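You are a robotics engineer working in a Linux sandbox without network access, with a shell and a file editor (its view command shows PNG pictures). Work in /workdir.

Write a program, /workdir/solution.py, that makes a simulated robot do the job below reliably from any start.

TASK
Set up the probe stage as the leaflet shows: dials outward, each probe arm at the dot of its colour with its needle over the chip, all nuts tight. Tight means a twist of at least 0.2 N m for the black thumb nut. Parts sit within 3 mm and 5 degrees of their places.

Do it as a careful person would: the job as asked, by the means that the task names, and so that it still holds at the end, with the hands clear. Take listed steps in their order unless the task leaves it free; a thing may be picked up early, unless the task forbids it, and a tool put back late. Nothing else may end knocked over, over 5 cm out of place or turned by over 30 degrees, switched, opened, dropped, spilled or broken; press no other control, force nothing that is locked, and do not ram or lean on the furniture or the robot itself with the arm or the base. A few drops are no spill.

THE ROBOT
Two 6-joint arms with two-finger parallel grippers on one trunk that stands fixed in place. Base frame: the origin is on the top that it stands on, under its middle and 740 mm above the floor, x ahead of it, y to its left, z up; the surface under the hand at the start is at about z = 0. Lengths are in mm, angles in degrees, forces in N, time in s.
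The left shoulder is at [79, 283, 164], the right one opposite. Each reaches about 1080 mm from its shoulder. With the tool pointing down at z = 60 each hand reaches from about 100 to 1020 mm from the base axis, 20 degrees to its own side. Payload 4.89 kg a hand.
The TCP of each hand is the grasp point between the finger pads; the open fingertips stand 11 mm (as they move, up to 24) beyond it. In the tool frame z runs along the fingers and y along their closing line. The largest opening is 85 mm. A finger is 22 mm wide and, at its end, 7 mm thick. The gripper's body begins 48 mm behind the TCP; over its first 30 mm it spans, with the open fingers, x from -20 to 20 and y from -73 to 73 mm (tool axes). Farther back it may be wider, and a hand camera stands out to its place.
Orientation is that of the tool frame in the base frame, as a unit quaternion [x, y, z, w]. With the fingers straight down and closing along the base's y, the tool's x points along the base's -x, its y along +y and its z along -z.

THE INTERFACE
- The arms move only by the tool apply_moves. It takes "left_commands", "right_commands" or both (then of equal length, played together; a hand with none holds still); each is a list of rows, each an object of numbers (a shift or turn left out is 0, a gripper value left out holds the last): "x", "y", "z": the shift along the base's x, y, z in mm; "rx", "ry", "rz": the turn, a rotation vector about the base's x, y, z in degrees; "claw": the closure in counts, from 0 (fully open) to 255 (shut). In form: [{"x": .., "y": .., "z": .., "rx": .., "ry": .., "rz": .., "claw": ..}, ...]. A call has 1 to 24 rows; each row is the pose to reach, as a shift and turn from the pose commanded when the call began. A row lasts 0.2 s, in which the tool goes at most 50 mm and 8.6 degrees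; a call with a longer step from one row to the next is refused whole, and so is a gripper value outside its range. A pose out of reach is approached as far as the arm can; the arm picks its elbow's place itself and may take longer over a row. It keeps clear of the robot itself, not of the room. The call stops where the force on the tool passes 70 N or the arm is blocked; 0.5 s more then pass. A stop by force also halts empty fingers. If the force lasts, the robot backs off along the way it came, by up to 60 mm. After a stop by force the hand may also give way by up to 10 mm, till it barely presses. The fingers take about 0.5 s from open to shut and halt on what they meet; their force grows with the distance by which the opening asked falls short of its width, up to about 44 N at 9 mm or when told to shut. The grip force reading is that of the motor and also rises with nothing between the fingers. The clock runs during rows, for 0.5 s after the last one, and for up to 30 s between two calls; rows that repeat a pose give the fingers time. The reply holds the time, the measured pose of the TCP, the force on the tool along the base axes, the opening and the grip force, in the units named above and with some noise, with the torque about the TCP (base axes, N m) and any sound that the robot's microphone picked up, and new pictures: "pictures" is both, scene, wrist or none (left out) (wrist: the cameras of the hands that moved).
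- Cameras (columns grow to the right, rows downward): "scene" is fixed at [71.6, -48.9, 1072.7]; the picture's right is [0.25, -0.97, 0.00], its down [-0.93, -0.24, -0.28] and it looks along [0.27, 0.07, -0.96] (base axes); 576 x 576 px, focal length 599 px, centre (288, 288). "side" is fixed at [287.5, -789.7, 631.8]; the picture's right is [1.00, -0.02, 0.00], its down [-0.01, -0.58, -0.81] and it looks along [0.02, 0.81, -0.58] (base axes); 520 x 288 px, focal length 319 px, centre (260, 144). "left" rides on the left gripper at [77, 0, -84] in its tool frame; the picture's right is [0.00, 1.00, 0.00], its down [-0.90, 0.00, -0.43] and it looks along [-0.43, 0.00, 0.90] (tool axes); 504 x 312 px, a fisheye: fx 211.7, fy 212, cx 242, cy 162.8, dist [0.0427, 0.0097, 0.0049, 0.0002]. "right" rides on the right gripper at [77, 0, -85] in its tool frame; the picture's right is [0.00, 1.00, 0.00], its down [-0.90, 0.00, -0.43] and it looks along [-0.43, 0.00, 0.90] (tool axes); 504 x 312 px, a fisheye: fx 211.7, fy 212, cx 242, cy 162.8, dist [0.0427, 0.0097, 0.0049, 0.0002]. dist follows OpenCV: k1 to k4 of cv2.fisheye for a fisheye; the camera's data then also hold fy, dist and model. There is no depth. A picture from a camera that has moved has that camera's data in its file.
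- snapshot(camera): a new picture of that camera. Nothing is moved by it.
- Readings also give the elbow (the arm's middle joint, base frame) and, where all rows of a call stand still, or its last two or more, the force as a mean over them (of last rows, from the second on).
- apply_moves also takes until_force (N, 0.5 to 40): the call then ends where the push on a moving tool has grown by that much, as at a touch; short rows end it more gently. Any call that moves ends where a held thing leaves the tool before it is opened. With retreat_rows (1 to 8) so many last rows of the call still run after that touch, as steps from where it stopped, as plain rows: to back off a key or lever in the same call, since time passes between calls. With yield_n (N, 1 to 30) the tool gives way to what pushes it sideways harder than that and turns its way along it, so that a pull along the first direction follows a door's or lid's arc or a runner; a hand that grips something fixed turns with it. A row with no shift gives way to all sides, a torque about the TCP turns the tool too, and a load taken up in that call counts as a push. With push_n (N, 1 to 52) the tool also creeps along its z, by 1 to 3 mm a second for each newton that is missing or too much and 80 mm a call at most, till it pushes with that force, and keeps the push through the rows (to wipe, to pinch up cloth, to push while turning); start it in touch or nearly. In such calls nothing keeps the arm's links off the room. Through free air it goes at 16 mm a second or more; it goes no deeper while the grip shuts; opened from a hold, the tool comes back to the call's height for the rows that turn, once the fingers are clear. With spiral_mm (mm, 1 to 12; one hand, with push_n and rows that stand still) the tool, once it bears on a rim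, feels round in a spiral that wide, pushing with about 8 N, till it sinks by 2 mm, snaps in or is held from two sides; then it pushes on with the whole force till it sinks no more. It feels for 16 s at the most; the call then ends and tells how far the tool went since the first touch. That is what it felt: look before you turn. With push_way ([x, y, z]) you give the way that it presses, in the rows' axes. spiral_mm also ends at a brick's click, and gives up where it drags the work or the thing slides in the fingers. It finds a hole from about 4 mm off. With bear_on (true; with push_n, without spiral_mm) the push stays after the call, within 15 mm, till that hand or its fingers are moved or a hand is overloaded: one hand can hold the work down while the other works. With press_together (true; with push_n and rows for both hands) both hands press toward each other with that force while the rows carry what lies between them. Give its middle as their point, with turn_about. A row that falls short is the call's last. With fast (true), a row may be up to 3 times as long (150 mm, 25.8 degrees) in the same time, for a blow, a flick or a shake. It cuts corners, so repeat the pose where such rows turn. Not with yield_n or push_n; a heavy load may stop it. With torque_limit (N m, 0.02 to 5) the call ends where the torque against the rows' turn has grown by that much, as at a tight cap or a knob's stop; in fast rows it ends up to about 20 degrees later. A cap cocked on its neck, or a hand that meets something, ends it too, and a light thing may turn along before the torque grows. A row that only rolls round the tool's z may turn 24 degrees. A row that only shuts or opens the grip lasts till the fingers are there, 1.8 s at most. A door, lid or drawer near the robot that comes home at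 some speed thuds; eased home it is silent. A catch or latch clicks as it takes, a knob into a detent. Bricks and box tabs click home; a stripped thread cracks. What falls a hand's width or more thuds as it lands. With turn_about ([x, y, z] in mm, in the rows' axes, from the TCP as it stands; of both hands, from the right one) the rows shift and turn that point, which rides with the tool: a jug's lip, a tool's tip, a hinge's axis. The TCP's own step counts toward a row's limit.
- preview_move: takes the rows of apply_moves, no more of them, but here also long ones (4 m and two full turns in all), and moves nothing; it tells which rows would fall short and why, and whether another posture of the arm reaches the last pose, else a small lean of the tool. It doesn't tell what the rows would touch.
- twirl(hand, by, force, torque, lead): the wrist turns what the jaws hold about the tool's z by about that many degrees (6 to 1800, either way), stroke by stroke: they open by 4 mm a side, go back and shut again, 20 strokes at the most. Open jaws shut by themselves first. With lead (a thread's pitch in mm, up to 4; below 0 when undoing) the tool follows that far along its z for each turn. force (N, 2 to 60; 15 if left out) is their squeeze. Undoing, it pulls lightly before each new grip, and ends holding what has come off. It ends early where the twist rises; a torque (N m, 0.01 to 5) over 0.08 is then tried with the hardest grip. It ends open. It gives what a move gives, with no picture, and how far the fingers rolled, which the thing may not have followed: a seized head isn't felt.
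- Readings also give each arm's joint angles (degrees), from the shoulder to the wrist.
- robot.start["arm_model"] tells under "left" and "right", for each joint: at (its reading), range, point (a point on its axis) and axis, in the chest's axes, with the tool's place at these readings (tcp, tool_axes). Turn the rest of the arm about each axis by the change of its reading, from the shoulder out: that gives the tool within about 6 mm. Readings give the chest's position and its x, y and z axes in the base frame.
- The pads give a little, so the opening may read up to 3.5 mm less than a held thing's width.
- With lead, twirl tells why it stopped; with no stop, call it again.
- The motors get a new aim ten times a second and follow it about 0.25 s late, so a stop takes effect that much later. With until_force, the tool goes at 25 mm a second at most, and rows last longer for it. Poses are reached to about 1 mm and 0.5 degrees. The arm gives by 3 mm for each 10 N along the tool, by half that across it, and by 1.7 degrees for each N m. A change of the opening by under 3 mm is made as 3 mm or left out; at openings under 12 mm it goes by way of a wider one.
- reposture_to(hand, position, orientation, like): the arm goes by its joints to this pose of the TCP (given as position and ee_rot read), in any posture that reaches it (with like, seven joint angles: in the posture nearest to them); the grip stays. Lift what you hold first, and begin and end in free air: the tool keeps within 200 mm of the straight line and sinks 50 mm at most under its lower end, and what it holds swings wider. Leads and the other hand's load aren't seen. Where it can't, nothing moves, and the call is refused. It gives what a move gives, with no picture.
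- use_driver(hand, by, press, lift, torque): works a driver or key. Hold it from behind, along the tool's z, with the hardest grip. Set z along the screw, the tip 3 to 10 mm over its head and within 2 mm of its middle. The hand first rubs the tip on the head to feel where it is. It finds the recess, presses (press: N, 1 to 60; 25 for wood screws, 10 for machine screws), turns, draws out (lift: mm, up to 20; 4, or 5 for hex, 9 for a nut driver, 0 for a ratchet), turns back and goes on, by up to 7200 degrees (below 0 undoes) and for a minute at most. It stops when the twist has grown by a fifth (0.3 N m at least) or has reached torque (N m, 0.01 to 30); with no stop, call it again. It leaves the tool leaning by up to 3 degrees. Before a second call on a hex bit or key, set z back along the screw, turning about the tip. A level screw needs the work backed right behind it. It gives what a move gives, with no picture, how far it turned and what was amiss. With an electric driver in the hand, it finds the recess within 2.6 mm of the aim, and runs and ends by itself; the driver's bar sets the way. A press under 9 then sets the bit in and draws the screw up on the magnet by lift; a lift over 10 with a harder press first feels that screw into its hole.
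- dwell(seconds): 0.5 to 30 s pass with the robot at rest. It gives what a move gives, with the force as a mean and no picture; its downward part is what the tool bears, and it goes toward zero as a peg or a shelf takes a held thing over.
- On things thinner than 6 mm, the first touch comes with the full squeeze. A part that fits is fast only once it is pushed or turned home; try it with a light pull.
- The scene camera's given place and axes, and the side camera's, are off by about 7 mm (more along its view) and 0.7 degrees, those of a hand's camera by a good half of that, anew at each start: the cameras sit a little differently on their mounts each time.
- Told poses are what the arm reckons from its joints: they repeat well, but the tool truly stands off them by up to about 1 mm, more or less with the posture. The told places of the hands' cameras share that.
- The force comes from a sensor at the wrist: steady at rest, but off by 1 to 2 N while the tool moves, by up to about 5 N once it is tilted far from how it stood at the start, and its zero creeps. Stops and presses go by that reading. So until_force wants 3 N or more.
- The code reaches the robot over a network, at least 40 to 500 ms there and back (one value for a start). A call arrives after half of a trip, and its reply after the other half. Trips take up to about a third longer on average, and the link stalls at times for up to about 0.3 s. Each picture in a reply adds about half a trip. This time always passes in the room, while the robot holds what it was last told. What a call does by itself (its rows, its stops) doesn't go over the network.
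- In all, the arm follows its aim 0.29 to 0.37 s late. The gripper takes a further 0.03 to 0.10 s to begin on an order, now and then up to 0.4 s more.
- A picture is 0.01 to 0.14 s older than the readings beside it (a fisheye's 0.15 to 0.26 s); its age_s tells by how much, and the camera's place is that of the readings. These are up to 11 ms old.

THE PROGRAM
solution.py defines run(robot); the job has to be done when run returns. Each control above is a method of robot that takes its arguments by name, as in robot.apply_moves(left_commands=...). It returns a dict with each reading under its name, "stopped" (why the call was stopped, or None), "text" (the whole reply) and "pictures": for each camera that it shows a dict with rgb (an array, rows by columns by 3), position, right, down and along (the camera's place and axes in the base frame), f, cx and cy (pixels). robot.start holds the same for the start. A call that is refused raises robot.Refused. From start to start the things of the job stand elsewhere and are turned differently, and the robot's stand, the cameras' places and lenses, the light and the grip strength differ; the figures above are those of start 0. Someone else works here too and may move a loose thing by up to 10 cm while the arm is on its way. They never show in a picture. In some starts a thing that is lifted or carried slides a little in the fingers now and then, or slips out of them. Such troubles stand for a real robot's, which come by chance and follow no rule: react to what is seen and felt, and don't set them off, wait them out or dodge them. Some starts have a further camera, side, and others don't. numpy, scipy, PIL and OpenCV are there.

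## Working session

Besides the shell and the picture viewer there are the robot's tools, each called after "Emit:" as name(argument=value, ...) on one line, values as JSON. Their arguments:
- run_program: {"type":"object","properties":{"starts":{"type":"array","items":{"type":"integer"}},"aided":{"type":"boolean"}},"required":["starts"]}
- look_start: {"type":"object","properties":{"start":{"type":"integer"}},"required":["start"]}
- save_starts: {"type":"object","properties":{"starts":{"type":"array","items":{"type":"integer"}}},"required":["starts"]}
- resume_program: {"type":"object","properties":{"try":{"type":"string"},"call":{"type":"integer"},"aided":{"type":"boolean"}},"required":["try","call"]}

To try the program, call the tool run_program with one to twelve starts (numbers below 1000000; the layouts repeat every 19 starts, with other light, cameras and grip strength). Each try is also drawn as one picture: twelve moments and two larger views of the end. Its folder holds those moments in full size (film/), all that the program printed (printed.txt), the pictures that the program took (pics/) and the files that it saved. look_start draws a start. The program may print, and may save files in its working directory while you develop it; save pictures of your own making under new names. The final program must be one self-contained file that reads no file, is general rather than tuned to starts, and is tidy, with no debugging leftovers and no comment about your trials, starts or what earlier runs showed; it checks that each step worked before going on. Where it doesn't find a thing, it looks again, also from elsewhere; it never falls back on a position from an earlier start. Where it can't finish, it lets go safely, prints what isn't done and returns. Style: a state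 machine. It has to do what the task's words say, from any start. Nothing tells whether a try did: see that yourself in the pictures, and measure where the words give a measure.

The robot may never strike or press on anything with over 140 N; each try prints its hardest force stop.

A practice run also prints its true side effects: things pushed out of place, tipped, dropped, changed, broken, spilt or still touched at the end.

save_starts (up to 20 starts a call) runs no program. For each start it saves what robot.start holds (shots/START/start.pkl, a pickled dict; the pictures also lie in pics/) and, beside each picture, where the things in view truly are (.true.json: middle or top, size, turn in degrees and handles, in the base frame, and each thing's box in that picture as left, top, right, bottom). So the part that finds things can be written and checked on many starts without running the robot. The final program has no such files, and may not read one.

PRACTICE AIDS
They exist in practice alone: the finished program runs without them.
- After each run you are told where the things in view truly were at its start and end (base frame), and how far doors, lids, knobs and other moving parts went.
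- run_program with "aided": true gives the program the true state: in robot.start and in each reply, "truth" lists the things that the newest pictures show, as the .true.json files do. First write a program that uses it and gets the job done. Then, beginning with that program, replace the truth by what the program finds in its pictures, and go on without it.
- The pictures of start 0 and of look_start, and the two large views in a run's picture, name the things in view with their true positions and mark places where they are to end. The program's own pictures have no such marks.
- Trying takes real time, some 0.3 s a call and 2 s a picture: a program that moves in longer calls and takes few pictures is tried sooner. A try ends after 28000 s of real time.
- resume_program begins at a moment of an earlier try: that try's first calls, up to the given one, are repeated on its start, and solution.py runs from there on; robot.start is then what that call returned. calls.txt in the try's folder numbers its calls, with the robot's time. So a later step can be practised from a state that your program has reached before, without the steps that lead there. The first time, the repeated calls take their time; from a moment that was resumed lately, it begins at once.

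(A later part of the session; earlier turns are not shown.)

Emit:
run_program(starts=[1903,1911,1905,1900,1912,1913,1914,1915,1916,1917,1918,1908], aided=true)

```text
start 1903: the program ran to its end; ended at 1593 s after 610 calls; force stops 0; side effects: none; picture: runs/019_start1903/film.png
truly, at the start (base frame, mm): brass chuck middle [426.0, 285.0, 16.0], turned -165.0 degrees; chip carrier middle [441.0, -303.0, 16.0], turned -118.0 degrees; probe positioner middle [270.0, 389.0, 21.0], turned -11.0 degrees; red probe arm middle [231.0, -203.0, 18.0], turned -147.0 degrees; probe positioner middle [144.0, -314.0, 17.0], turned 73.0 degrees; blue probe arm middle [143.0, 247.0, 10.0], turned 157.0 degrees; probe positioner middle [336.0, 312.0, 25.0], turned -146.0 degrees; yellow probe arm middle [92.0, -176.0, 6.0], turned -37.0 degrees; probe positioner middle [319.0, -383.0, 25.0], turned -105.0 degrees; green probe arm middle [250.0, 203.0, 21.0], turned 90.0 degrees; black thumb nut middle [193.0, -361.0, 15.0], turned -73.0 degrees; black thumb nut middle [239.0, 283.0, 15.0], turned 90.0 degrees; black thumb nut middle [251.0, -325.0, 15.0], turned -90.0 degrees; black thumb nut middle [28.0, 213.0, 7.0], turned -79.0 degrees; probe stage leaflet middle [603.0, -17.0, 133.0], turned -92.0 degrees; pink kit board middle [325.0, -10.0, 8.0], turned -90.0 degrees
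truly, at the end (base frame, mm): brass chuck middle [272.0, -10.0, 34.0], turned -173.0 degrees; chip carrier middle [272.0, -10.0, 46.0], turned -90.0 degrees; probe positioner middle [319.0, 65.0, 43.0], turned 58.0 degrees; red probe arm middle [302.0, 37.0, 60.0], turned 58.0 degrees; probe positioner middle [225.0, -85.0, 43.0], turned -122.0 degrees; blue probe arm middle [302.0, -56.0, 60.0], turned -58.0 degrees; probe positioner middle [225.0, 66.0, 43.0], turned 122.0 degrees; yellow probe arm middle [244.0, 37.0, 60.0], turned 123.0 degrees; probe positioner middle [319.0, -85.0, 43.0], turned -58.0 degrees; green probe arm middle [243.0, -57.0, 60.0], turned -122.0 degrees; black thumb nut middle [315.0, -79.0, 75.0], turned -106.0 degrees; black thumb nut middle [229.0, 60.0, 75.0], turned 69.0 degrees; black thumb nut middle [229.0, -79.0, 75.0], turned -120.0 degrees; black thumb nut middle [316.0, 60.0, 75.0], turned -88.0 degrees; probe stage leaflet middle [603.0, -17.0, 133.0], turned -92.0 degrees
check: the blue probe arm at the blue dot does not sit as it should
The probe stage is set up and all nuts are tight.
sim 1593 s, real 2170 s, 152 pictures

start 1911: the program ran to its end; ended at 1784 s after 676 calls; force stops 0; side effects: none; picture: runs/019_start1911/film.png
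truly, at the start (base frame, mm): brass chuck middle [445.0, 330.0, 16.0], turned 154.0 degrees; chip carrier middle [392.0, -201.0, 16.0], turned -93.0 degrees; probe positioner middle [317.0, 472.0, 25.0], turned -118.0 degrees; red probe arm middle [250.0, -123.0, 21.0], turned -90.0 degrees; probe positioner middle [103.0, -20.0, 17.0], turned -104.0 degrees; blue probe arm middle [197.0, 303.0, 21.0], turned 90.0 degrees; probe positioner middle [27.0, 195.0, 17.0], turned 103.0 degrees; yellow probe arm middle [123.0, -135.0, 6.0], turned 48.0 degrees; probe positioner middle [181.0, -290.0, 25.0], turned -102.0 degrees; green probe arm middle [229.0, 313.0, 14.0], turned -89.0 degrees; black thumb nut middle [183.0, -208.0, 15.0], turned 114.0 degrees; black thumb nut middle [251.0, 405.0, 15.0], turned -90.0 degrees; black thumb nut middle [239.0, -280.0, 15.0], turned 62.0 degrees; black thumb nut middle [120.0, 324.0, 7.0], turned -5.0 degrees; probe stage leaflet middle [597.0, 108.0, 133.0], turned -91.0 degrees; pink kit board middle [325.0, 90.0, 8.0], turned -90.0 degrees
truly, at the end (base frame, mm): brass chuck middle [272.0, 89.0, 34.0], turned 153.0 degrees; chip carrier middle [272.0, 89.0, 46.0], turned -90.0 degrees; probe positioner middle [319.0, 164.0, 43.0], turned 57.0 degrees; red probe arm middle [300.0, 136.0, 60.0], turned 57.0 degrees; probe positioner middle [319.0, 15.0, 43.0], turned -58.0 degrees; blue probe arm middle [302.0, 43.0, 60.0], turned -59.0 degrees; probe positioner middle [225.0, 164.0, 43.0], turned 122.0 degrees; yellow probe arm middle [243.0, 137.0, 60.0], turned 122.0 degrees; probe positioner middle [224.0, 15.0, 43.0], turned -122.0 degrees; green probe arm middle [242.0, 43.0, 60.0], turned -122.0 degrees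; black thumb nut middle [228.0, 20.0, 75.0], turned 107.0 degrees; black thumb nut middle [316.0, 159.0, 75.0], turned -106.0 degrees; black thumb nut middle [315.0, 20.0, 75.0], turned 34.0 degrees; black thumb nut middle [229.0, 159.0, 75.0], turned -27.0 degrees; probe stage leaflet middle [597.0, 108.0, 133.0], turned -91.0 degrees; pink kit board middle [325.0, 90.0, 8.0], turned -90.0 degrees
The probe stage is set up and all nuts are tight.
sim 1784 s, real 2335 s, 162 pictures

start 1905: the program ran to its end; ended at 1595 s after 614 calls; force stops 0; side effects: none; picture: runs/019_start1905/film.png
truly, at the start (base frame, mm): brass chuck middle [344.0, 220.0, 16.0], turned 25.0 degrees; chip carrier middle [424.0, -332.0, 16.0], turned -168.0 degrees; probe positioner middle [74.0, -58.0, 17.0], turned 9.0 degrees; red probe arm middle [250.0, -223.0, 21.0], turned -90.0 degrees; probe positioner middle [83.0, -142.0, 17.0], turned 69.0 degrees; blue probe arm middle [130.0, 252.0, 10.0], turned -10.0 degrees; probe positioner middle [23.0, 274.0, 17.0], turned 145.0 degrees; yellow probe arm middle [174.0, -221.0, 21.0], turned -18.0 degrees; probe positioner middle [315.0, -192.0, 25.0], turned 149.0 degrees; green probe arm middle [250.0, 203.0, 21.0], turned 90.0 degrees; black thumb nut middle [79.0, -305.0, 7.0], turned 41.0 degrees; black thumb nut middle [332.0, 368.0, 15.0], turned -120.0 degrees; black thumb nut middle [264.0, -356.0, 15.0], turned -6.0 degrees; black thumb nut middle [194.0, 305.0, 15.0], turned -90.0 degrees; probe stage leaflet middle [612.0, -45.0, 133.0], turned -90.0 degrees
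truly, at the end (base frame, mm): brass chuck middle [272.0, -10.0, 34.0], turned 20.0 degrees; chip carrier middle [272.0, -9.0, 46.0], turned -90.0 degrees; probe positioner middle [320.0, -85.0, 43.0], turned -58.0 degrees; red probe arm middle [302.0, 37.0, 60.0], turned 59.0 degrees; probe positioner middle [319.0, 66.0, 43.0], turned 59.0 degrees; blue probe arm middle [302.0, -55.0, 60.0], turned -58.0 degrees; probe positioner middle [225.0, 65.0, 43.0], turned 122.0 degrees; yellow probe arm middle [242.0, 37.0, 60.0], turned 121.0 degrees; probe positioner middle [226.0, -85.0, 43.0], turned -122.0 degrees; green probe arm middle [244.0, -57.0, 60.0], turned -122.0 degrees; black thumb nut middle [316.0, -79.0, 75.0], turned 31.0 degrees; black thumb nut middle [315.0, 60.0, 75.0], turned -141.0 degrees; black thumb nut middle [229.0, -79.0, 75.0], turned -20.0 degrees; black thumb nut middle [228.0, 60.0, 75.0], turned -104.0 degrees; probe stage leaflet middle [612.0, -45.0, 133.0], turned -90.0 degrees
grasp: stopped in row 5 (right hand): the held thing left the tool; the commanded pose is now the measured one
grasp: the red probe arm is not where it was seen
The probe stage is set up and all nuts are tight.
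sim 1595 s, real 2180 s, 155 pictures

start 1900: the program ran to its end; ended at 1734 s after 663 calls; force stops 0; side effects: none; picture: runs/019_start1900/film.png
truly, at the start (base frame, mm): brass chuck middle [409.0, 230.0, 16.0], turned -142.0 degrees; chip carrier middle [462.0, -235.0, 16.0], turned 3.0 degrees; probe positioner middle [190.0, 347.0, 25.0], turned -89.0 degrees; red probe arm middle [250.0, -223.0, 21.0], turned -90.0 degrees; probe positioner middle [340.0, -362.0, 25.0], turned 34.0 degrees; blue probe arm middle [94.0, 165.0, 6.0], turned 64.0 degrees; probe positioner middle [335.0, 358.0, 25.0], turned 89.0 degrees; yellow probe arm middle [172.0, -238.0, 14.0], turned 76.0 degrees; probe positioner middle [104.0, -144.0, 17.0], turned -121.0 degrees; green probe arm middle [225.0, 221.0, 14.0], turned -93.0 degrees; black thumb nut middle [89.0, -244.0, 7.0], turned -162.0 degrees; black thumb nut middle [288.0, 291.0, 15.0], turned 13.0 degrees; black thumb nut middle [226.0, -328.0, 15.0], turned 93.0 degrees; black thumb nut middle [64.0, 287.0, 7.0], turned 88.0 degrees; probe stage leaflet middle [603.0, -9.0, 133.0], turned -88.0 degrees; pink kit board middle [325.0, -10.0, 8.0], turned -90.0 degrees
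truly, at the end (base frame, mm): brass chuck middle [272.0, -10.0, 34.0], turned -142.0 degrees; chip carrier middle [272.0, -10.0, 46.0], turned -90.0 degrees; probe positioner middle [226.0, 66.0, 43.0], turned 122.0 degrees; red probe arm middle [301.0, 36.0, 60.0], turned 58.0 degrees; probe positioner middle [318.0, -85.0, 43.0], turned -59.0 degrees; blue probe arm middle [301.0, -57.0, 60.0], turned -58.0 degrees; probe positioner middle [319.0, 64.0, 43.0], turned 58.0 degrees; yellow probe arm middle [244.0, 38.0, 60.0], turned 122.0 degrees; probe positioner middle [224.0, -85.0, 43.0], turned -122.0 degrees; green probe arm middle [243.0, -56.0, 60.0], turned -122.0 degrees; black thumb nut middle [228.0, -79.0, 75.0], turned -170.0 degrees; black thumb nut middle [229.0, 60.0, 75.0], turned -8.0 degrees; black thumb nut middle [315.0, -80.0, 75.0], turned 73.0 degrees; black thumb nut middle [316.0, 59.0, 75.0], turned 51.0 degrees; probe stage leaflet middle [603.0, -9.0, 133.0], turned -88.0 degrees
The probe stage is set up and all nuts are tight.
sim 1734 s, real 2291 s, 163 pictures

start 1912: the program ran to its end; ended at 1763 s after 679 calls; force stops 0; side effects: none; picture: runs/019_start1912/film.png
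truly, at the start (base frame, mm): brass chuck middle [452.0, 258.0, 16.0], turned -122.0 degrees; chip carrier middle [389.0, -336.0, 16.0], turned 1.0 degrees; probe positioner middle [109.0, -66.0, 17.0], turned -5.0 degrees; red probe arm middle [249.0, -269.0, 17.0], turned -90.0 degrees; probe positioner middle [107.0, -184.0, 17.0], turned -173.0 degrees; blue probe arm middle [158.0, 198.0, 8.0], turned 103.0 degrees; probe positioner middle [328.0, 344.0, 25.0], turned -78.0 degrees; yellow probe arm middle [197.0, -223.0, 21.0], turned -90.0 degrees; probe positioner middle [19.0, -158.0, 17.0], turned -163.0 degrees; green probe arm middle [300.0, 204.0, 14.0], turned -37.0 degrees; black thumb nut middle [168.0, -362.0, 15.0], turned -179.0 degrees; black thumb nut middle [213.0, 354.0, 15.0], turned 152.0 degrees; black thumb nut middle [252.0, -399.0, 9.0], turned 94.0 degrees; black thumb nut middle [155.0, 341.0, 9.0], turned 4.0 degrees; probe stage leaflet middle [625.0, 47.0, 133.0], turned -89.0 degrees; pink kit board middle [325.0, -10.0, 8.0], turned -90.0 degrees
truly, at the end (base frame, mm): brass chuck middle [272.0, -11.0, 34.0], turned -132.0 degrees; chip carrier middle [272.0, -10.0, 46.0], turned -90.0 degrees; probe positioner middle [318.0, -86.0, 43.0], turned -58.0 degrees; red probe arm middle [301.0, 35.0, 60.0], turned 59.0 degrees; probe positioner middle [224.0, -86.0, 43.0], turned -122.0 degrees; blue probe arm middle [301.0, -57.0, 60.0], turned -58.0 degrees; probe positioner middle [319.0, 65.0, 43.0], turned 59.0 degrees; yellow probe arm middle [243.0, 36.0, 60.0], turned 122.0 degrees; probe positioner middle [225.0, 65.0, 43.0], turned 122.0 degrees; green probe arm middle [242.0, -57.0, 60.0], turned -122.0 degrees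; black thumb nut middle [228.0, -80.0, 75.0], turned 147.0 degrees; black thumb nut middle [228.0, 59.0, 75.0], turned 118.0 degrees; black thumb nut middle [315.0, -80.0, 75.0], turned 73.0 degrees; black thumb nut middle [315.0, 59.0, 75.0], turned -18.0 degrees
inspect: the chip carrier is no longer there
The probe stage is set up and all nuts are tight.
sim 1762 s, real 2376 s, 168 pictures

start 1913: the program ran to its end; ended at 1657 s after 629 calls; force stops 0; side effects: none; picture: runs/019_start1913/film.png
truly, at the start (base frame, mm): brass chuck middle [451.0, 292.0, 16.0], turned -79.0 degrees; chip carrier middle [392.0, -323.0, 16.0], turned 31.0 degrees; probe positioner middle [312.0, 168.0, 25.0], turned 96.0 degrees; red probe arm middle [250.0, -223.0, 21.0], turned -90.0 degrees; probe positioner middle [302.0, -273.0, 25.0], turned 149.0 degrees; blue probe arm middle [138.0, 270.0, 6.0], turned -88.0 degrees; probe positioner middle [246.0, 317.0, 25.0], turned 60.0 degrees; yellow probe arm middle [197.0, -223.0, 21.0], turned -90.0 degrees; probe positioner middle [280.0, -378.0, 25.0], turned -144.0 degrees; green probe arm middle [250.0, 203.0, 21.0], turned 90.0 degrees; black thumb nut middle [50.0, -160.0, 7.0], turned -165.0 degrees; black thumb nut middle [308.0, 344.0, 15.0], turned 23.0 degrees; black thumb nut middle [219.0, -346.0, 15.0], turned 168.0 degrees; black thumb nut middle [68.0, 237.0, 7.0], turned 150.0 degrees; probe stage leaflet middle [607.0, -5.0, 133.0], turned -89.0 degrees; pink kit board middle [325.0, -10.0, 8.0], turned -90.0 degrees
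truly, at the end (base frame, mm): brass chuck middle [272.0, -10.0, 34.0], turned -89.0 degrees; chip carrier middle [272.0, -9.0, 46.0], turned -87.0 degrees; probe positioner middle [318.0, 65.0, 43.0], turned 58.0 degrees; red probe arm middle [299.0, 36.0, 60.0], turned 57.0 degrees; probe positioner middle [225.0, -86.0, 43.0], turned -122.0 degrees; blue probe arm middle [301.0, -56.0, 60.0], turned -58.0 degrees; probe positioner middle [224.0, 64.0, 43.0], turned 122.0 degrees; yellow probe arm middle [242.0, 36.0, 60.0], turned 122.0 degrees; probe positioner middle [319.0, -85.0, 43.0], turned -57.0 degrees; green probe arm middle [243.0, -57.0, 60.0], turned -121.0 degrees; black thumb nut middle [228.0, -80.0, 75.0], turned 164.0 degrees; black thumb nut middle [315.0, 60.0, 75.0], turned 16.0 degrees; black thumb nut middle [315.0, -80.0, 75.0], turned 149.0 degrees; black thumb nut middle [228.0, 59.0, 75.0], turned 150.0 degrees; probe stage leaflet middle [607.0, -5.0, 133.0], turned -89.0 degrees
grasp: stopped in row 5 (right hand): the held thing left the tool; the commanded pose is now the measured one
grasp: stopped in row 5 (left hand): the held thing left the tool; the commanded pose is now the measured one
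The probe stage is set up and all nuts are tight.
sim 1657 s, real 2287 s, 157 pictures

start 1914: the program ran to its end; ended at 1506 s after 587 calls; force stops 0; side effects: none; picture: runs/019_start1914/film.png
truly, at the start (base frame, mm): brass chuck middle [464.0, 259.0, 16.0], turned -29.0 degrees; chip carrier middle [423.0, -306.0, 16.0], turned 154.0 degrees; probe positioner middle [306.0, 187.0, 25.0], turned 90.0 degrees; red probe arm middle [250.0, -223.0, 21.0], turned -90.0 degrees; probe positioner middle [38.0, -163.0, 17.0], turned 134.0 degrees; blue probe arm middle [146.0, 184.0, 10.0], turned 139.0 degrees; probe positioner middle [221.0, 384.0, 22.0], turned 151.0 degrees; yellow probe arm middle [197.0, -223.0, 21.0], turned -90.0 degrees; probe positioner middle [269.0, -387.0, 25.0], turned -160.0 degrees; green probe arm middle [253.0, 209.0, 22.0], turned -119.0 degrees; black thumb nut middle [119.0, -236.0, 7.0], turned -84.0 degrees; black thumb nut middle [302.0, 289.0, 15.0], turned -147.0 degrees; black thumb nut middle [310.0, -305.0, 15.0], turned -136.0 degrees; black thumb nut middle [228.0, 316.0, 15.0], turned -34.0 degrees; probe stage leaflet middle [613.0, -22.0, 133.0], turned -90.0 degrees; pink kit board middle [325.0, -10.0, 8.0], turned -90.0 degrees
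truly, at the end (base frame, mm): brass chuck middle [270.0, -10.0, 34.0], turned -43.0 degrees; chip carrier middle [270.0, -10.0, 46.0], turned -90.0 degrees; probe positioner middle [317.0, 65.0, 43.0], turned 58.0 degrees; red probe arm middle [299.0, 37.0, 60.0], turned 58.0 degrees; probe positioner middle [223.0, -85.0, 43.0], turned -122.0 degrees; blue probe arm middle [299.0, -56.0, 60.0], turned -57.0 degrees; probe positioner middle [223.0, 65.0, 43.0], turned 123.0 degrees; yellow probe arm middle [241.0, 36.0, 60.0], turned 122.0 degrees; probe positioner middle [318.0, -85.0, 43.0], turned -57.0 degrees; green probe arm middle [241.0, -56.0, 60.0], turned -121.0 degrees; black thumb nut middle [227.0, -80.0, 75.0], turned -103.0 degrees; black thumb nut middle [313.0, 60.0, 75.0], turned 163.0 degrees; black thumb nut middle [314.0, -79.0, 75.0], turned -145.0 degrees; black thumb nut middle [227.0, 59.0, 75.0], turned -66.0 degrees; probe stage leaflet middle [613.0, -22.0, 133.0], turned -90.0 degrees
The probe stage is set up and all nuts are tight.
sim 1506 s, real 2104 s, 144 pictures

start 1915: the program ran to its end; ended at 4712 s after 2992 calls; force stops 0; side effects: none; picture: runs/019_start1915/film.png
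truly, at the start (base frame, mm): brass chuck middle [385.0, 225.0, 16.0], turned 16.0 degrees; chip carrier middle [459.0, -366.0, 16.0], turned -123.0 degrees; probe positioner middle [24.0, -108.0, 17.0], turned -141.0 degrees; red probe arm middle [237.0, -317.0, 14.0], turned -124.0 degrees; probe positioner middle [317.0, -352.0, 25.0], turned -89.0 degrees; blue probe arm middle [138.0, 104.0, 6.0], turned -104.0 degrees; probe positioner middle [148.0, 200.0, 17.0], turned -95.0 degrees; yellow probe arm middle [104.0, -313.0, 6.0], turned -32.0 degrees; probe positioner middle [230.0, -454.0, 25.0], turned -74.0 degrees; green probe arm middle [302.0, 84.0, 14.0], turned 87.0 degrees; black thumb nut middle [167.0, -479.0, 15.0], turned 137.0 degrees; black thumb nut middle [228.0, 187.0, 15.0], turned -124.0 degrees; black thumb nut middle [281.0, -475.0, 15.0], turned -164.0 degrees; black thumb nut middle [89.0, 221.0, 7.0], turned -176.0 degrees; probe stage leaflet middle [605.0, -32.0, 133.0], turned -91.0 degrees; pink kit board middle [325.0, -110.0, 8.0], turned -90.0 degrees
truly, at the end (base frame, mm): brass chuck middle [273.0, -110.0, 34.0], turned 23.0 degrees; chip carrier middle [273.0, -110.0, 46.0], turned -90.0 degrees; probe positioner middle [226.0, -34.0, 43.0], turned 122.0 degrees; red probe arm middle [237.0, -317.0, 14.0], turned -124.0 degrees; probe positioner middle [320.0, -185.0, 43.0], turned -59.0 degrees; blue probe arm middle [399.0, -425.0, 57.0], turned 1.0 degrees; probe positioner middle [320.0, -35.0, 43.0], turned 58.0 degrees; yellow probe arm middle [104.0, -313.0, 6.0], turned -32.0 degrees; probe positioner middle [226.0, -185.0, 43.0], turned -122.0 degrees; green probe arm middle [343.0, 94.0, 14.0], turned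 90.0 degrees; black thumb nut middle [168.0, -479.0, 15.0], turned 137.0 degrees; black thumb nut middle [228.0, 187.0, 15.0], turned -124.0 degrees; black thumb nut middle [281.0, -475.0, 15.0], turned -164.0 degrees; black thumb nut middle [89.0, 221.0, 7.0], turned -176.0 degrees; pink kit board middle [325.0, -110.0, 8.0], turned -90.0 degrees; probe stage middle [273.0, -110.0, 44.0], turned -90.0 degrees
check: the blue probe arm at the blue dot does not sit as it should
inspect: the blue probe arm is no longer there
inspect: the red probe arm is no longer there
inspect: the yellow probe arm is no longer there
Not done: the red probe arm at the red dot, the yellow probe arm at the yellow dot, the green probe arm at the green dot, the blue probe arm at the blue dot, the thumb nut at the red dot, the thumb nut at the yellow dot, the thumb nut at the green dot, the thumb nut at the blue dot
sim 4712 s, real 6197 s, 612 pictures

start 1916: the program ran to its end; ended at 1563 s after 661 calls; force stops 0; side effects: none; picture: runs/019_start1916/film.png
truly, at the start (base frame, mm): brass chuck middle [373.0, 262.0, 16.0], turned 22.0 degrees; chip carrier middle [452.0, -287.0, 16.0], turned -173.0 degrees; probe positioner middle [84.0, 77.0, 17.0], turned 92.0 degrees; red probe arm middle [250.0, -223.0, 21.0], turned -90.0 degrees; probe positioner middle [82.0, -52.0, 17.0], turned -81.0 degrees; blue probe arm middle [197.0, 203.0, 21.0], turned 90.0 degrees; probe positioner middle [43.0, 155.0, 17.0], turned -102.0 degrees; yellow probe arm middle [118.0, -300.0, 6.0], turned -165.0 degrees; probe positioner middle [9.0, -132.0, 17.0], turned -157.0 degrees; green probe arm middle [250.0, 203.0, 21.0], turned 90.0 degrees; black thumb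 nut middle [178.0, -373.0, 15.0], turned -143.0 degrees; black thumb nut middle [289.0, 293.0, 15.0], turned -20.0 degrees; black thumb nut middle [299.0, -328.0, 15.0], turned -155.0 degrees; black thumb nut middle [190.0, 282.0, 15.0], turned -87.0 degrees; probe stage leaflet middle [590.0, 19.0, 133.0], turned -90.0 degrees; pink kit board middle [325.0, -10.0, 8.0], turned -90.0 degrees
truly, at the end (base frame, mm): brass chuck middle [271.0, -10.0, 34.0], turned 30.0 degrees; chip carrier middle [271.0, -10.0, 46.0], turned -90.0 degrees; probe positioner middle [225.0, 65.0, 43.0], turned 122.0 degrees; red probe arm middle [300.0, 37.0, 60.0], turned 57.0 degrees; probe positioner middle [224.0, -85.0, 43.0], turned -123.0 degrees; blue probe arm middle [300.0, -57.0, 60.0], turned -59.0 degrees; probe positioner middle [317.0, -85.0, 43.0], turned -59.0 degrees; yellow probe arm middle [243.0, 37.0, 60.0], turned 122.0 degrees; probe positioner middle [319.0, 65.0, 43.0], turned 58.0 degrees; green probe arm middle [242.0, -56.0, 60.0], turned -122.0 degrees; black thumb nut middle [227.0, -79.0, 75.0], turned -165.0 degrees; black thumb nut middle [315.0, 59.0, 75.0], turned -34.0 degrees; black thumb nut middle [314.0, -80.0, 75.0], turned -163.0 degrees; black thumb nut middle [228.0, 60.0, 75.0], turned -103.0 degrees; probe stage leaflet middle [590.0, 19.0, 133.0], turned -90.0 degrees
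The probe stage is set up and all nuts are tight.
sim 1563 s, real 2206 s, 158 pictures

start 1917: the program ran to its end; ended at 1733 s after 711 calls; force stops 0; side effects: none; picture: runs/019_start1917/film.png
truly, at the start (base frame, mm): brass chuck middle [375.0, 316.0, 16.0], turned -33.0 degrees; chip carrier middle [454.0, -264.0, 16.0], turned -164.0 degrees; probe positioner middle [328.0, 179.0, 25.0], turned -39.0 degrees; red probe arm middle [231.0, -234.0, 14.0], turned 88.0 degrees; probe positioner middle [290.0, -280.0, 25.0], turned 108.0 degrees; blue probe arm middle [145.0, 144.0, 6.0], turned -77.0 degrees; probe positioner middle [278.0, 350.0, 25.0], turned -16.0 degrees; yellow probe arm middle [155.0, -246.0, 10.0], turned -112.0 degrees; probe positioner middle [103.0, 21.0, 17.0], turned 170.0 degrees; green probe arm middle [250.0, 203.0, 21.0], turned 90.0 degrees; black thumb nut middle [179.0, -380.0, 15.0], turned -21.0 degrees; black thumb nut middle [231.0, 289.0, 15.0], turned -127.0 degrees; black thumb nut middle [294.0, -377.0, 15.0], turned 36.0 degrees; black thumb nut middle [59.0, 214.0, 7.0], turned 175.0 degrees; probe stage leaflet middle [608.0, 30.0, 133.0], turned -88.0 degrees; pink kit board middle [325.0, -10.0, 8.0], turned -90.0 degrees
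truly, at the end (base frame, mm): brass chuck middle [272.0, -11.0, 34.0], turned -42.0 degrees; chip carrier middle [271.0, -11.0, 46.0], turned -90.0 degrees; probe positioner middle [318.0, -86.0, 43.0], turned -58.0 degrees; red probe arm middle [301.0, 35.0, 60.0], turned 58.0 degrees; probe positioner middle [225.0, -86.0, 43.0], turned -122.0 degrees; blue probe arm middle [300.0, -57.0, 60.0], turned -58.0 degrees; probe positioner middle [318.0, 65.0, 43.0], turned 58.0 degrees; yellow probe arm middle [243.0, 36.0, 60.0], turned 123.0 degrees; probe positioner middle [225.0, 64.0, 43.0], turned 122.0 degrees; green probe arm middle [243.0, -58.0, 60.0], turned -122.0 degrees; black thumb nut middle [228.0, -80.0, 75.0], turned -47.0 degrees; black thumb nut middle [315.0, 59.0, 75.0], turned -146.0 degrees; black thumb nut middle [315.0, -80.0, 75.0], turned 29.0 degrees; black thumb nut middle [228.0, 59.0, 75.0], turned 160.0 degrees
carry: stopped in row 17 (left hand): the held thing left the tool; the commanded pose is now the measured one
grasp: the fingers touched something on their way to the positioner
The probe stage is set up and all nuts are tight.
sim 1733 s, real 2338 s, 181 pictures

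start 1918: the program ran to its end; ended at 1759 s after 756 calls; force stops 1, the hardest at 70 N; side effects: none; picture: runs/019_start1918/film.png
truly, at the start (base frame, mm): brass chuck middle [377.0, 230.0, 16.0], turned -90.0 degrees; chip carrier middle [408.0, -324.0, 16.0], turned 31.0 degrees; probe positioner middle [104.0, 30.0, 17.0], turned -178.0 degrees; red probe arm middle [250.0, -223.0, 21.0], turned -90.0 degrees; probe positioner middle [110.0, -64.0, 17.0], turned 48.0 degrees; blue probe arm middle [80.0, 222.0, 6.0], turned 2.0 degrees; probe positioner middle [209.0, 335.0, 25.0], turned 91.0 degrees; yellow probe arm middle [197.0, -223.0, 21.0], turned -90.0 degrees; probe positioner middle [324.0, -340.0, 25.0], turned -121.0 degrees; green probe arm middle [266.0, 203.0, 14.0], turned -88.0 degrees; black thumb nut middle [155.0, -271.0, 9.0], turned 20.0 degrees; black thumb nut middle [257.0, 333.0, 15.0], turned -136.0 degrees; black thumb nut middle [244.0, -399.0, 9.0], turned 156.0 degrees; black thumb nut middle [104.0, 320.0, 7.0], turned 85.0 degrees; probe stage leaflet middle [599.0, -29.0, 133.0], turned -90.0 degrees; pink kit board middle [325.0, -10.0, 8.0], turned -90.0 degrees
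truly, at the end (base frame, mm): brass chuck middle [272.0, -10.0, 34.0], turned -102.0 degrees; chip carrier middle [272.0, -10.0, 46.0], turned -90.0 degrees; probe positioner middle [225.0, 66.0, 43.0], turned 122.0 degrees; red probe arm middle [302.0, 36.0, 60.0], turned 58.0 degrees; probe positioner middle [320.0, 66.0, 43.0], turned 58.0 degrees; blue probe arm middle [300.0, -56.0, 60.0], turned -57.0 degrees; probe positioner middle [225.0, -85.0, 43.0], turned -122.0 degrees; yellow probe arm middle [243.0, 37.0, 60.0], turned 122.0 degrees; probe positioner middle [319.0, -85.0, 43.0], turned -58.0 degrees; green probe arm middle [243.0, -55.0, 60.0], turned -122.0 degrees; black thumb nut middle [228.0, -79.0, 75.0], turned 11.0 degrees; black thumb nut middle [316.0, 60.0, 75.0], turned -144.0 degrees; black thumb nut middle [315.0, -79.0, 75.0], turned 135.0 degrees; black thumb nut middle [229.0, 60.0, 75.0], turned -122.0 degrees; probe stage leaflet middle [599.0, -29.0, 133.0], turned -90.0 degrees
inspect: the positioner is no longer there
grasp: stopped in row 5 (left hand): the held thing left the tool; the commanded pose is now the measured one
grasp: the yellow probe arm is not where it was seen
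grasp: the yellow probe arm is not where it was seen
grasp: stopped in row 5 (right hand): the held thing left the tool; the commanded pose is now the measured one
tighten: the thumb nut at the green dot is not where it was seen
The probe stage is set up and all nuts are tight.
sim 1759 s, real 2361 s, 186 pictures

start 1908: the program ran to its end; ended at 2000 s after 801 calls; force stops 0; side effects: none; picture: runs/019_start1908/film.png
truly, at the start (base frame, mm): brass chuck middle [405.0, 321.0, 16.0], turned -175.0 degrees; chip carrier middle [378.0, -346.0, 16.0], turned 119.0 degrees; probe positioner middle [26.0, 236.0, 17.0], turned 72.0 degrees; red probe arm middle [260.0, -242.0, 25.0], turned 99.0 degrees; probe positioner middle [198.0, -415.0, 14.0], turned 1.0 degrees; blue probe arm middle [127.0, 199.0, 6.0], turned 110.0 degrees; probe positioner middle [316.0, 359.0, 25.0], turned -170.0 degrees; yellow probe arm middle [160.0, -288.0, 10.0], turned 173.0 degrees; probe positioner middle [333.0, -229.0, 25.0], turned 101.0 degrees; green probe arm middle [255.0, 228.0, 21.0], turned -87.0 degrees; black thumb nut middle [198.0, -346.0, 15.0], turned -160.0 degrees; black thumb nut middle [250.0, 344.0, 15.0], turned 55.0 degrees; black thumb nut middle [294.0, -379.0, 15.0], turned -159.0 degrees; black thumb nut middle [158.0, 327.0, 12.0], turned 160.0 degrees; probe stage leaflet middle [599.0, 71.0, 133.0], turned -88.0 degrees; pink kit board middle [325.0, -10.0, 8.0], turned -90.0 degrees
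truly, at the end (base frame, mm): brass chuck middle [272.0, -10.0, 34.0], turned -172.0 degrees; chip carrier middle [272.0, -10.0, 46.0], turned -89.0 degrees; probe positioner middle [318.0, 66.0, 43.0], turned 58.0 degrees; red probe arm middle [300.0, 37.0, 60.0], turned 58.0 degrees; probe positioner middle [318.0, -85.0, 43.0], turned -58.0 degrees; blue probe arm middle [300.0, -56.0, 60.0], turned -58.0 degrees; probe positioner middle [225.0, -85.0, 43.0], turned -122.0 degrees; yellow probe arm middle [243.0, 37.0, 60.0], turned 122.0 degrees; probe positioner middle [224.0, 66.0, 43.0], turned 122.0 degrees; green probe arm middle [242.0, -55.0, 60.0], turned -122.0 degrees; black thumb nut middle [228.0, -79.0, 75.0], turned 178.0 degrees; black thumb nut middle [228.0, 60.0, 75.0], turned 23.0 degrees; black thumb nut middle [315.0, -79.0, 75.0], turned 178.0 degrees; black thumb nut middle [315.0, 60.0, 75.0], turned 127.0 degrees; probe stage leaflet middle [599.0, 71.0, 133.0], turned -88.0 degrees
carry: stopped in row 6 (right hand): the held thing left the tool; the commanded pose is now the measured one
grasp: stopped in row 5 (right hand): the held thing left the tool; the commanded pose is now the measured one
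The probe stage is set up and all nuts are tight.
sim 1999 s, real 2592 s, 191 pictures
```

```bash
cd /workdir && cp dev/final_018.py solution.py; grep -H "leant" runs/019*/log.txt | cut -c1-260; echo; grep -n -i "70 N\|force on the tool\|overload\|passed" runs/019_start1918/log.txt | cut -c1-420; echo; grep -n "^ *[0-9.]* [A-Z_]* \|!!" runs/019_start1915/log.txt | grep -v "^[0-9]*: *[0-9.]*    " | awk '{ $1=$1; print }' | sed -n 1,140p | cut -c1-110
```

```text
17: 119.9      apply l 1 {} [377.6 231.1  34.9] F [ 3.4  0.1 -1.2] o 53.9 stopped in row 1 (left hand): the force on the tool passed its limit at 70 N (the readings are from after the stop); the commanded pose is now the measured one 
23: 130.9      apply l 14 {'until_force': 7} [273.9  -9.6  53.3] F [-0.1  0.  -1.6] o 53.9 stopped in row 14 (left hand): the force on the tool changed by as much as was asked; the commanded pose now lies on the row's line, as far along as the tool got 
46: 174.1      apply r 11 {'until_force': 7} [272.8 -11.2  67. ] F [0.1 1.1 0.6] o 35.7 stopped in row 11 (right hand): the force on the tool changed by as much as was asked; the commanded pose now lies on the row's line, as far along as the tool got 
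68: 215.8      apply r 17 {'until_force': 7} [228.8  59.6  67.9] F [ 1.1 -0.3  0.5] o 28.0 stopped in row 17 (right hand): the force on the tool changed by as much as was asked; the commanded pose now lies on the row's line, as far along as the tool got 
90: 256.3      apply r 17 {'until_force': 7} [312.5  54.   66.6] F [-0.2  0.3  1.8] o 28.0 stopped in row 17 (right hand): the force on the tool changed by as much as was asked; the commanded pose now lies on the row's line, as far along as the tool got 
118: 333.7      apply r 17 {'until_force': 7} [229.5 -79.7  66.9] F [ 0.6 -0.1  0.6] o 28.0 stopped in row 17 (right hand): the force on the tool changed by as much as was asked; the commanded pose now lies on the row's line, as far along as the tool got 
140: 377.8      apply r 17 {'until_force': 7} [316.7 -80.6  72.7] F [-0.4  1.6  0.2] o 28.0 stopped in row 13 (right hand): the force on the tool changed by as much as was asked; the commanded pose now lies on the row's line, as far along as the tool got 
143: 382.1      apply r 3 {'until_force': 7} [316.3 -80.5  67.4] F [0.2 0.3 0.5] o 28.0 stopped in row 3 (right hand): the force on the tool changed by as much as was asked; the commanded pose now lies on the row's line, as far along as the tool got 
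166: 434.1      apply l 13 {'until_force': 7} [230.8 -77.6  98.6] F [-0.3  0.   2.5] o 11.9 stopped in row 13 (left hand): the force on the tool changed by as much as was asked; the commanded pose now lies on the row's line, as far along as the tool got 
169: 441.4      apply l 3 {'until_force': 7} [231.1 -76.3  85.9] F [-0.6  0.   2.2] o 11.9 stopped in row 3 (left hand): the force on the tool changed by as much as was asked; the commanded pose now lies on the row's line, as far along as the tool got 
206: 528.0      apply r 12 {'until_force': 7} [315.6  58.6  98.2] F [0.2 0.5 0.8] o 11.9 stopped in row 3 (right hand): the force on the tool changed by as much as was asked; the commanded pose now lies on the row's line, as far along as the tool got 
209: 533.9      apply r 3 {'until_force': 7} [316.2  57.2  85.9] F [-0.3  1.7  1.5] o 11.9 stopped in row 3 (right hand): the force on the tool changed by as much as was asked; the commanded pose now lies on the row's line, as far along as the tool got 
230: 575.8      apply r 13 {'until_force': 7} [314.6 -78.9  99.2] F [-0.4  0.9  1. ] o 11.9 stopped in row 13 (right hand): the force on the tool changed by as much as was asked; the commanded pose now lies on the row's line, as far along as the tool got 
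233: 580.9      apply r 4 {'until_force': 7} [314.2 -78.   86.6] F [0.3 0.9 1.3] o 11.9 stopped in row 4 (right hand): the force on the tool changed by as much as was asked; the commanded pose now lies on the row's line, as far along as the tool got 
263: 647.0      apply l 8 {'until_force': 4} [ 321.  -228.3   38.3] F [-1.9 -0.1  3.1] o 11.9 stopped in row 8 (left hand): the force on the tool changed by as much as was asked; the commanded pose now lies on the row's line, as far along as the tool got 
290: 698.2      apply r 12 {'until_force': 7} [230.   57.9  99.4] F [0.1 1.7 1.3] o 11.9 stopped in row 3 (right hand): the force on the tool changed by as much as was asked; the commanded pose now lies on the row's line, as far along as the tool got 
293: 704.7      apply r 2 {'until_force': 7} [229.1  58.3  87. ] F [-0.1  0.8  0.7] o 11.9 stopped in row 2 (right hand): the force on the tool changed by as much as was asked; the commanded pose now lies on the row's line, as far along as the tool got 
314: 744.1      apply r 11 {'until_force': 7} [316.3  60.  101.5] F [-0.1  0.   1.1] o 24.8 stopped in row 11 (right hand): the force on the tool changed by as much as was asked; the commanded pose now lies on the row's line, as far along as the tool got 
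348: 949.7      apply r 8 {'until_force': 4} [331.3 223.8  41.4] F [0.7 1.  3. ] o 25.9 stopped in row 8 (right hand): the force on the tool changed by as much as was asked; the commanded pose now lies on the row's line, as far along as the tool got 
382:1040.1      apply l 11 {'until_force': 7} [230.7 -79.2 109.2] F [0.1 1.2 0.3] o 24.8 stopped in row 7 (left hand): the force on the tool changed by as much as was asked; the commanded pose now lies on the row's line, as far along as the tool got 
385:1046.7      apply l 3 {'until_force': 7} [231.  -78.4 103.7] F [-0.5  0.3  1.3] o 24.8 stopped in row 3 (left hand): the force on the tool changed by as much as was asked; the commanded pose now lies on the row's line, as far along as the tool got 
428:1269.5      apply l 11 {'until_force': 7} [318.7 -73.7 109.3] F [1.  0.8 2.6] o 25.9 stopped in row 7 (left hand): the force on the tool changed by as much as was asked; the commanded pose now lies on the row's line, as far along as the tool got 
431:1274.7      apply l 3 {'until_force': 7} [319.5 -72.6 102.8] F [ 0.8 -0.4  1.6] o 25.9 stopped in row 3 (left hand): the force on the tool changed by as much as was asked; the commanded pose now lies on the row's line, as far along as the tool got 
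465:1509.2      apply r 8 {'until_force': 4} [415.1 165.3  29.7] F [ 2.4 -0.3  2.3] o 25.5 stopped in row 7 (right hand): the force on the tool changed by as much as was asked; the commanded pose now lies on the row's line, as far along as the tool got 
482:1544.5      apply l 11 {'until_force': 7} [229.3  60.2 101.7] F [-0.4  1.5  2. ] o 24.8 stopped in row 11 (left hand): the force on the tool changed by as much as was asked; the commanded pose now lies on the row's line, as far along as the tool got 

1: 0.0 LOCATE #0
2: 5.1 CALIBRATE #1
5: 39.8 SURVEY #9
9: 98.5 INSPECT chuck #25
11: 121.9 APPROACH chuck #27
14: 128.8 GRASP chuck #27
18: 136.8 CARRY chuck #28
20: 144.1 INSERT the chuck #29
29: 166.1 CHECK the chuck #31
33: 175.1 INSPECT chip carrier #33
35: 183.9 APPROACH chip carrier #35
38: 191.1 GRASP chip carrier #35
42: 199.0 CARRY chip carrier #36
44: 206.5 INSERT the chip carrier #37
50: 214.1 CHECK the chip carrier #39
54: 218.7 INSPECT positioner #40
56: 227.8 APPROACH positioner #42
59: 238.3 GRASP positioner #42
63: 245.6 CARRY positioner #43
65: 248.8 INSERT the positioner at the blue dot #44
72: 261.9 CHECK the positioner at the blue dot #46
76: 266.1 INSPECT positioner #47
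78: 275.7 APPROACH positioner #49
103: 302.1 GRASP positioner #49
107: 310.0 CARRY positioner #50
109: 318.7 INSERT the positioner at the green dot #51
116: 331.9 CHECK the positioner at the green dot #53
120: 336.0 INSPECT positioner #54
132: 353.2 APPROACH positioner #56
135: 368.9 GRASP positioner #56
139: 376.2 CARRY positioner #57
141: 381.3 INSERT the positioner at the yellow dot #58
148: 394.0 CHECK the positioner at the yellow dot #60
152: 398.2 INSPECT positioner #61
154: 409.3 APPROACH positioner #63
157: 415.7 GRASP positioner #63
161: 423.6 CARRY positioner #64
163: 432.1 INSERT the positioner at the red dot #65
170: 445.4 CHECK the positioner at the red dot #67
174: 449.7 INSPECT blue probe arm #68
176: 458.8 APPROACH blue probe arm #70
179: 474.7 GRASP blue probe arm #70
183: 482.0 CARRY blue probe arm #71
185: 486.0 INSERT the blue probe arm at the blue dot #72
195: 505.3 CHECK the blue probe arm at the blue dot #74
199: 509.5 !! check: the blue probe arm at the blue dot does not sit as it should
200: 509.5 RECOVER the blue probe arm at the blue dot #75
201: 509.5 INSPECT blue probe arm #75
203: 524.8 APPROACH blue probe arm #78
206: 529.9 GRASP blue probe arm #78
210: 537.2 CARRY blue probe arm #79
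212: 541.9 SET_DOWN blue probe arm #80
218: 548.5 INSPECT blue probe arm #81
220: 548.5 !! inspect: the blue probe arm is no longer there
222: 548.5 RECOVER blue probe arm #81
223: 548.5 SEARCH blue probe arm #81
226: 548.5 INSPECT red probe arm #81
228: 548.5 !! inspect: the red probe arm is no longer there
230: 548.5 RECOVER red probe arm #81
231: 548.5 SEARCH red probe arm #81
238: 588.3 INSPECT yellow probe arm #81
246: 648.1 !! inspect: the yellow probe arm is no longer there
248: 648.1 RECOVER yellow probe arm #81
249: 648.1 SEARCH yellow probe arm #81
267: 764.7 INSPECT green probe arm #83
269: 772.9 APPROACH green probe arm #85
272: 778.8 GRASP green probe arm #85
276: 786.1 CARRY green probe arm #86
278: 797.8 SET_DOWN green probe arm #87
284: 804.5 INSPECT green probe arm #88
286: 810.5 APPROACH green probe arm #90
289: 816.4 GRASP green probe arm #90
293: 823.7 CARRY green probe arm #91
295: 835.1 SET_DOWN green probe arm #92
301: 841.8 INSPECT green probe arm #93
303: 847.6 APPROACH green probe arm #95
306: 853.4 GRASP green probe arm #95
310: 860.7 CARRY green probe arm #96
312: 872.2 SET_DOWN green probe arm #97
318: 878.2 INSPECT green probe arm #98
320: 884.2 APPROACH green probe arm #100
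323: 890.0 GRASP green probe arm #100
327: 897.5 CARRY green probe arm #101
329: 909.0 SET_DOWN green probe arm #102
335: 915.7 INSPECT green probe arm #103
337: 922.0 APPROACH green probe arm #105
340: 927.7 GRASP green probe arm #105
344: 935.0 CARRY green probe arm #106
346: 946.3 SET_DOWN green probe arm #107
352: 952.8 INSPECT green probe arm #108
354: 958.6 APPROACH green probe arm #110
357: 964.4 GRASP green probe arm #110
361: 971.9 CARRY green probe arm #111
363: 983.2 SET_DOWN green probe arm #112
369: 989.8 INSPECT green probe arm #113
371: 995.7 APPROACH green probe arm #115
374:1001.4 GRASP green probe arm #115
378:1009.1 CARRY green probe arm #116
380:1020.5 SET_DOWN green probe arm #117
386:1027.3 INSPECT green probe arm #118
388:1033.1 APPROACH green probe arm #120
391:1039.0 GRASP green probe arm #120
395:1046.8 CARRY green probe arm #121
397:1058.3 SET_DOWN green probe arm #122
403:1064.8 INSPECT green probe arm #123
405:1070.8 APPROACH green probe arm #125
408:1076.6 GRASP green probe arm #125
412:1083.9 CARRY green probe arm #126
414:1095.2 SET_DOWN green probe arm #127
420:1101.3 INSPECT green probe arm #128
422:1107.2 APPROACH green probe arm #130
425:1113.6 GRASP green probe arm #130
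429:1120.9 CARRY green probe arm #131
431:1132.3 SET_DOWN green probe arm #132
437:1138.5 INSPECT green probe arm #133
439:1144.3 APPROACH green probe arm #135
442:1150.1 GRASP green probe arm #135
446:1157.5 CARRY green probe arm #136
448:1169.0 SET_DOWN green probe arm #137
454:1175.6 INSPECT green probe arm #138
456:1181.6 APPROACH green probe arm #140
459:1187.4 GRASP green probe arm #140
463:1194.7 CARRY green probe arm #141
465:1206.5 SET_DOWN green probe arm #142
471:1212.9 INSPECT green probe arm #143
473:1219.4 APPROACH green probe arm #145
476:1225.2 GRASP green probe arm #145
480:1232.5 CARRY green probe arm #146
482:1244.3 SET_DOWN green probe arm #147
488:1250.8 INSPECT green probe arm #148
490:1256.7 APPROACH green probe arm #150
493:1262.5 GRASP green probe arm #150
497:1269.7 CARRY green probe arm #151
499:1281.2 SET_DOWN green probe arm #152
505:1287.8 INSPECT green probe arm #153
507:1293.6 APPROACH green probe arm #155
510:1299.4 GRASP green probe arm #155
514:1306.8 CARRY green probe arm #156
516:1318.2 SET_DOWN green probe arm #157
522:1325.0 INSPECT green probe arm #158
```

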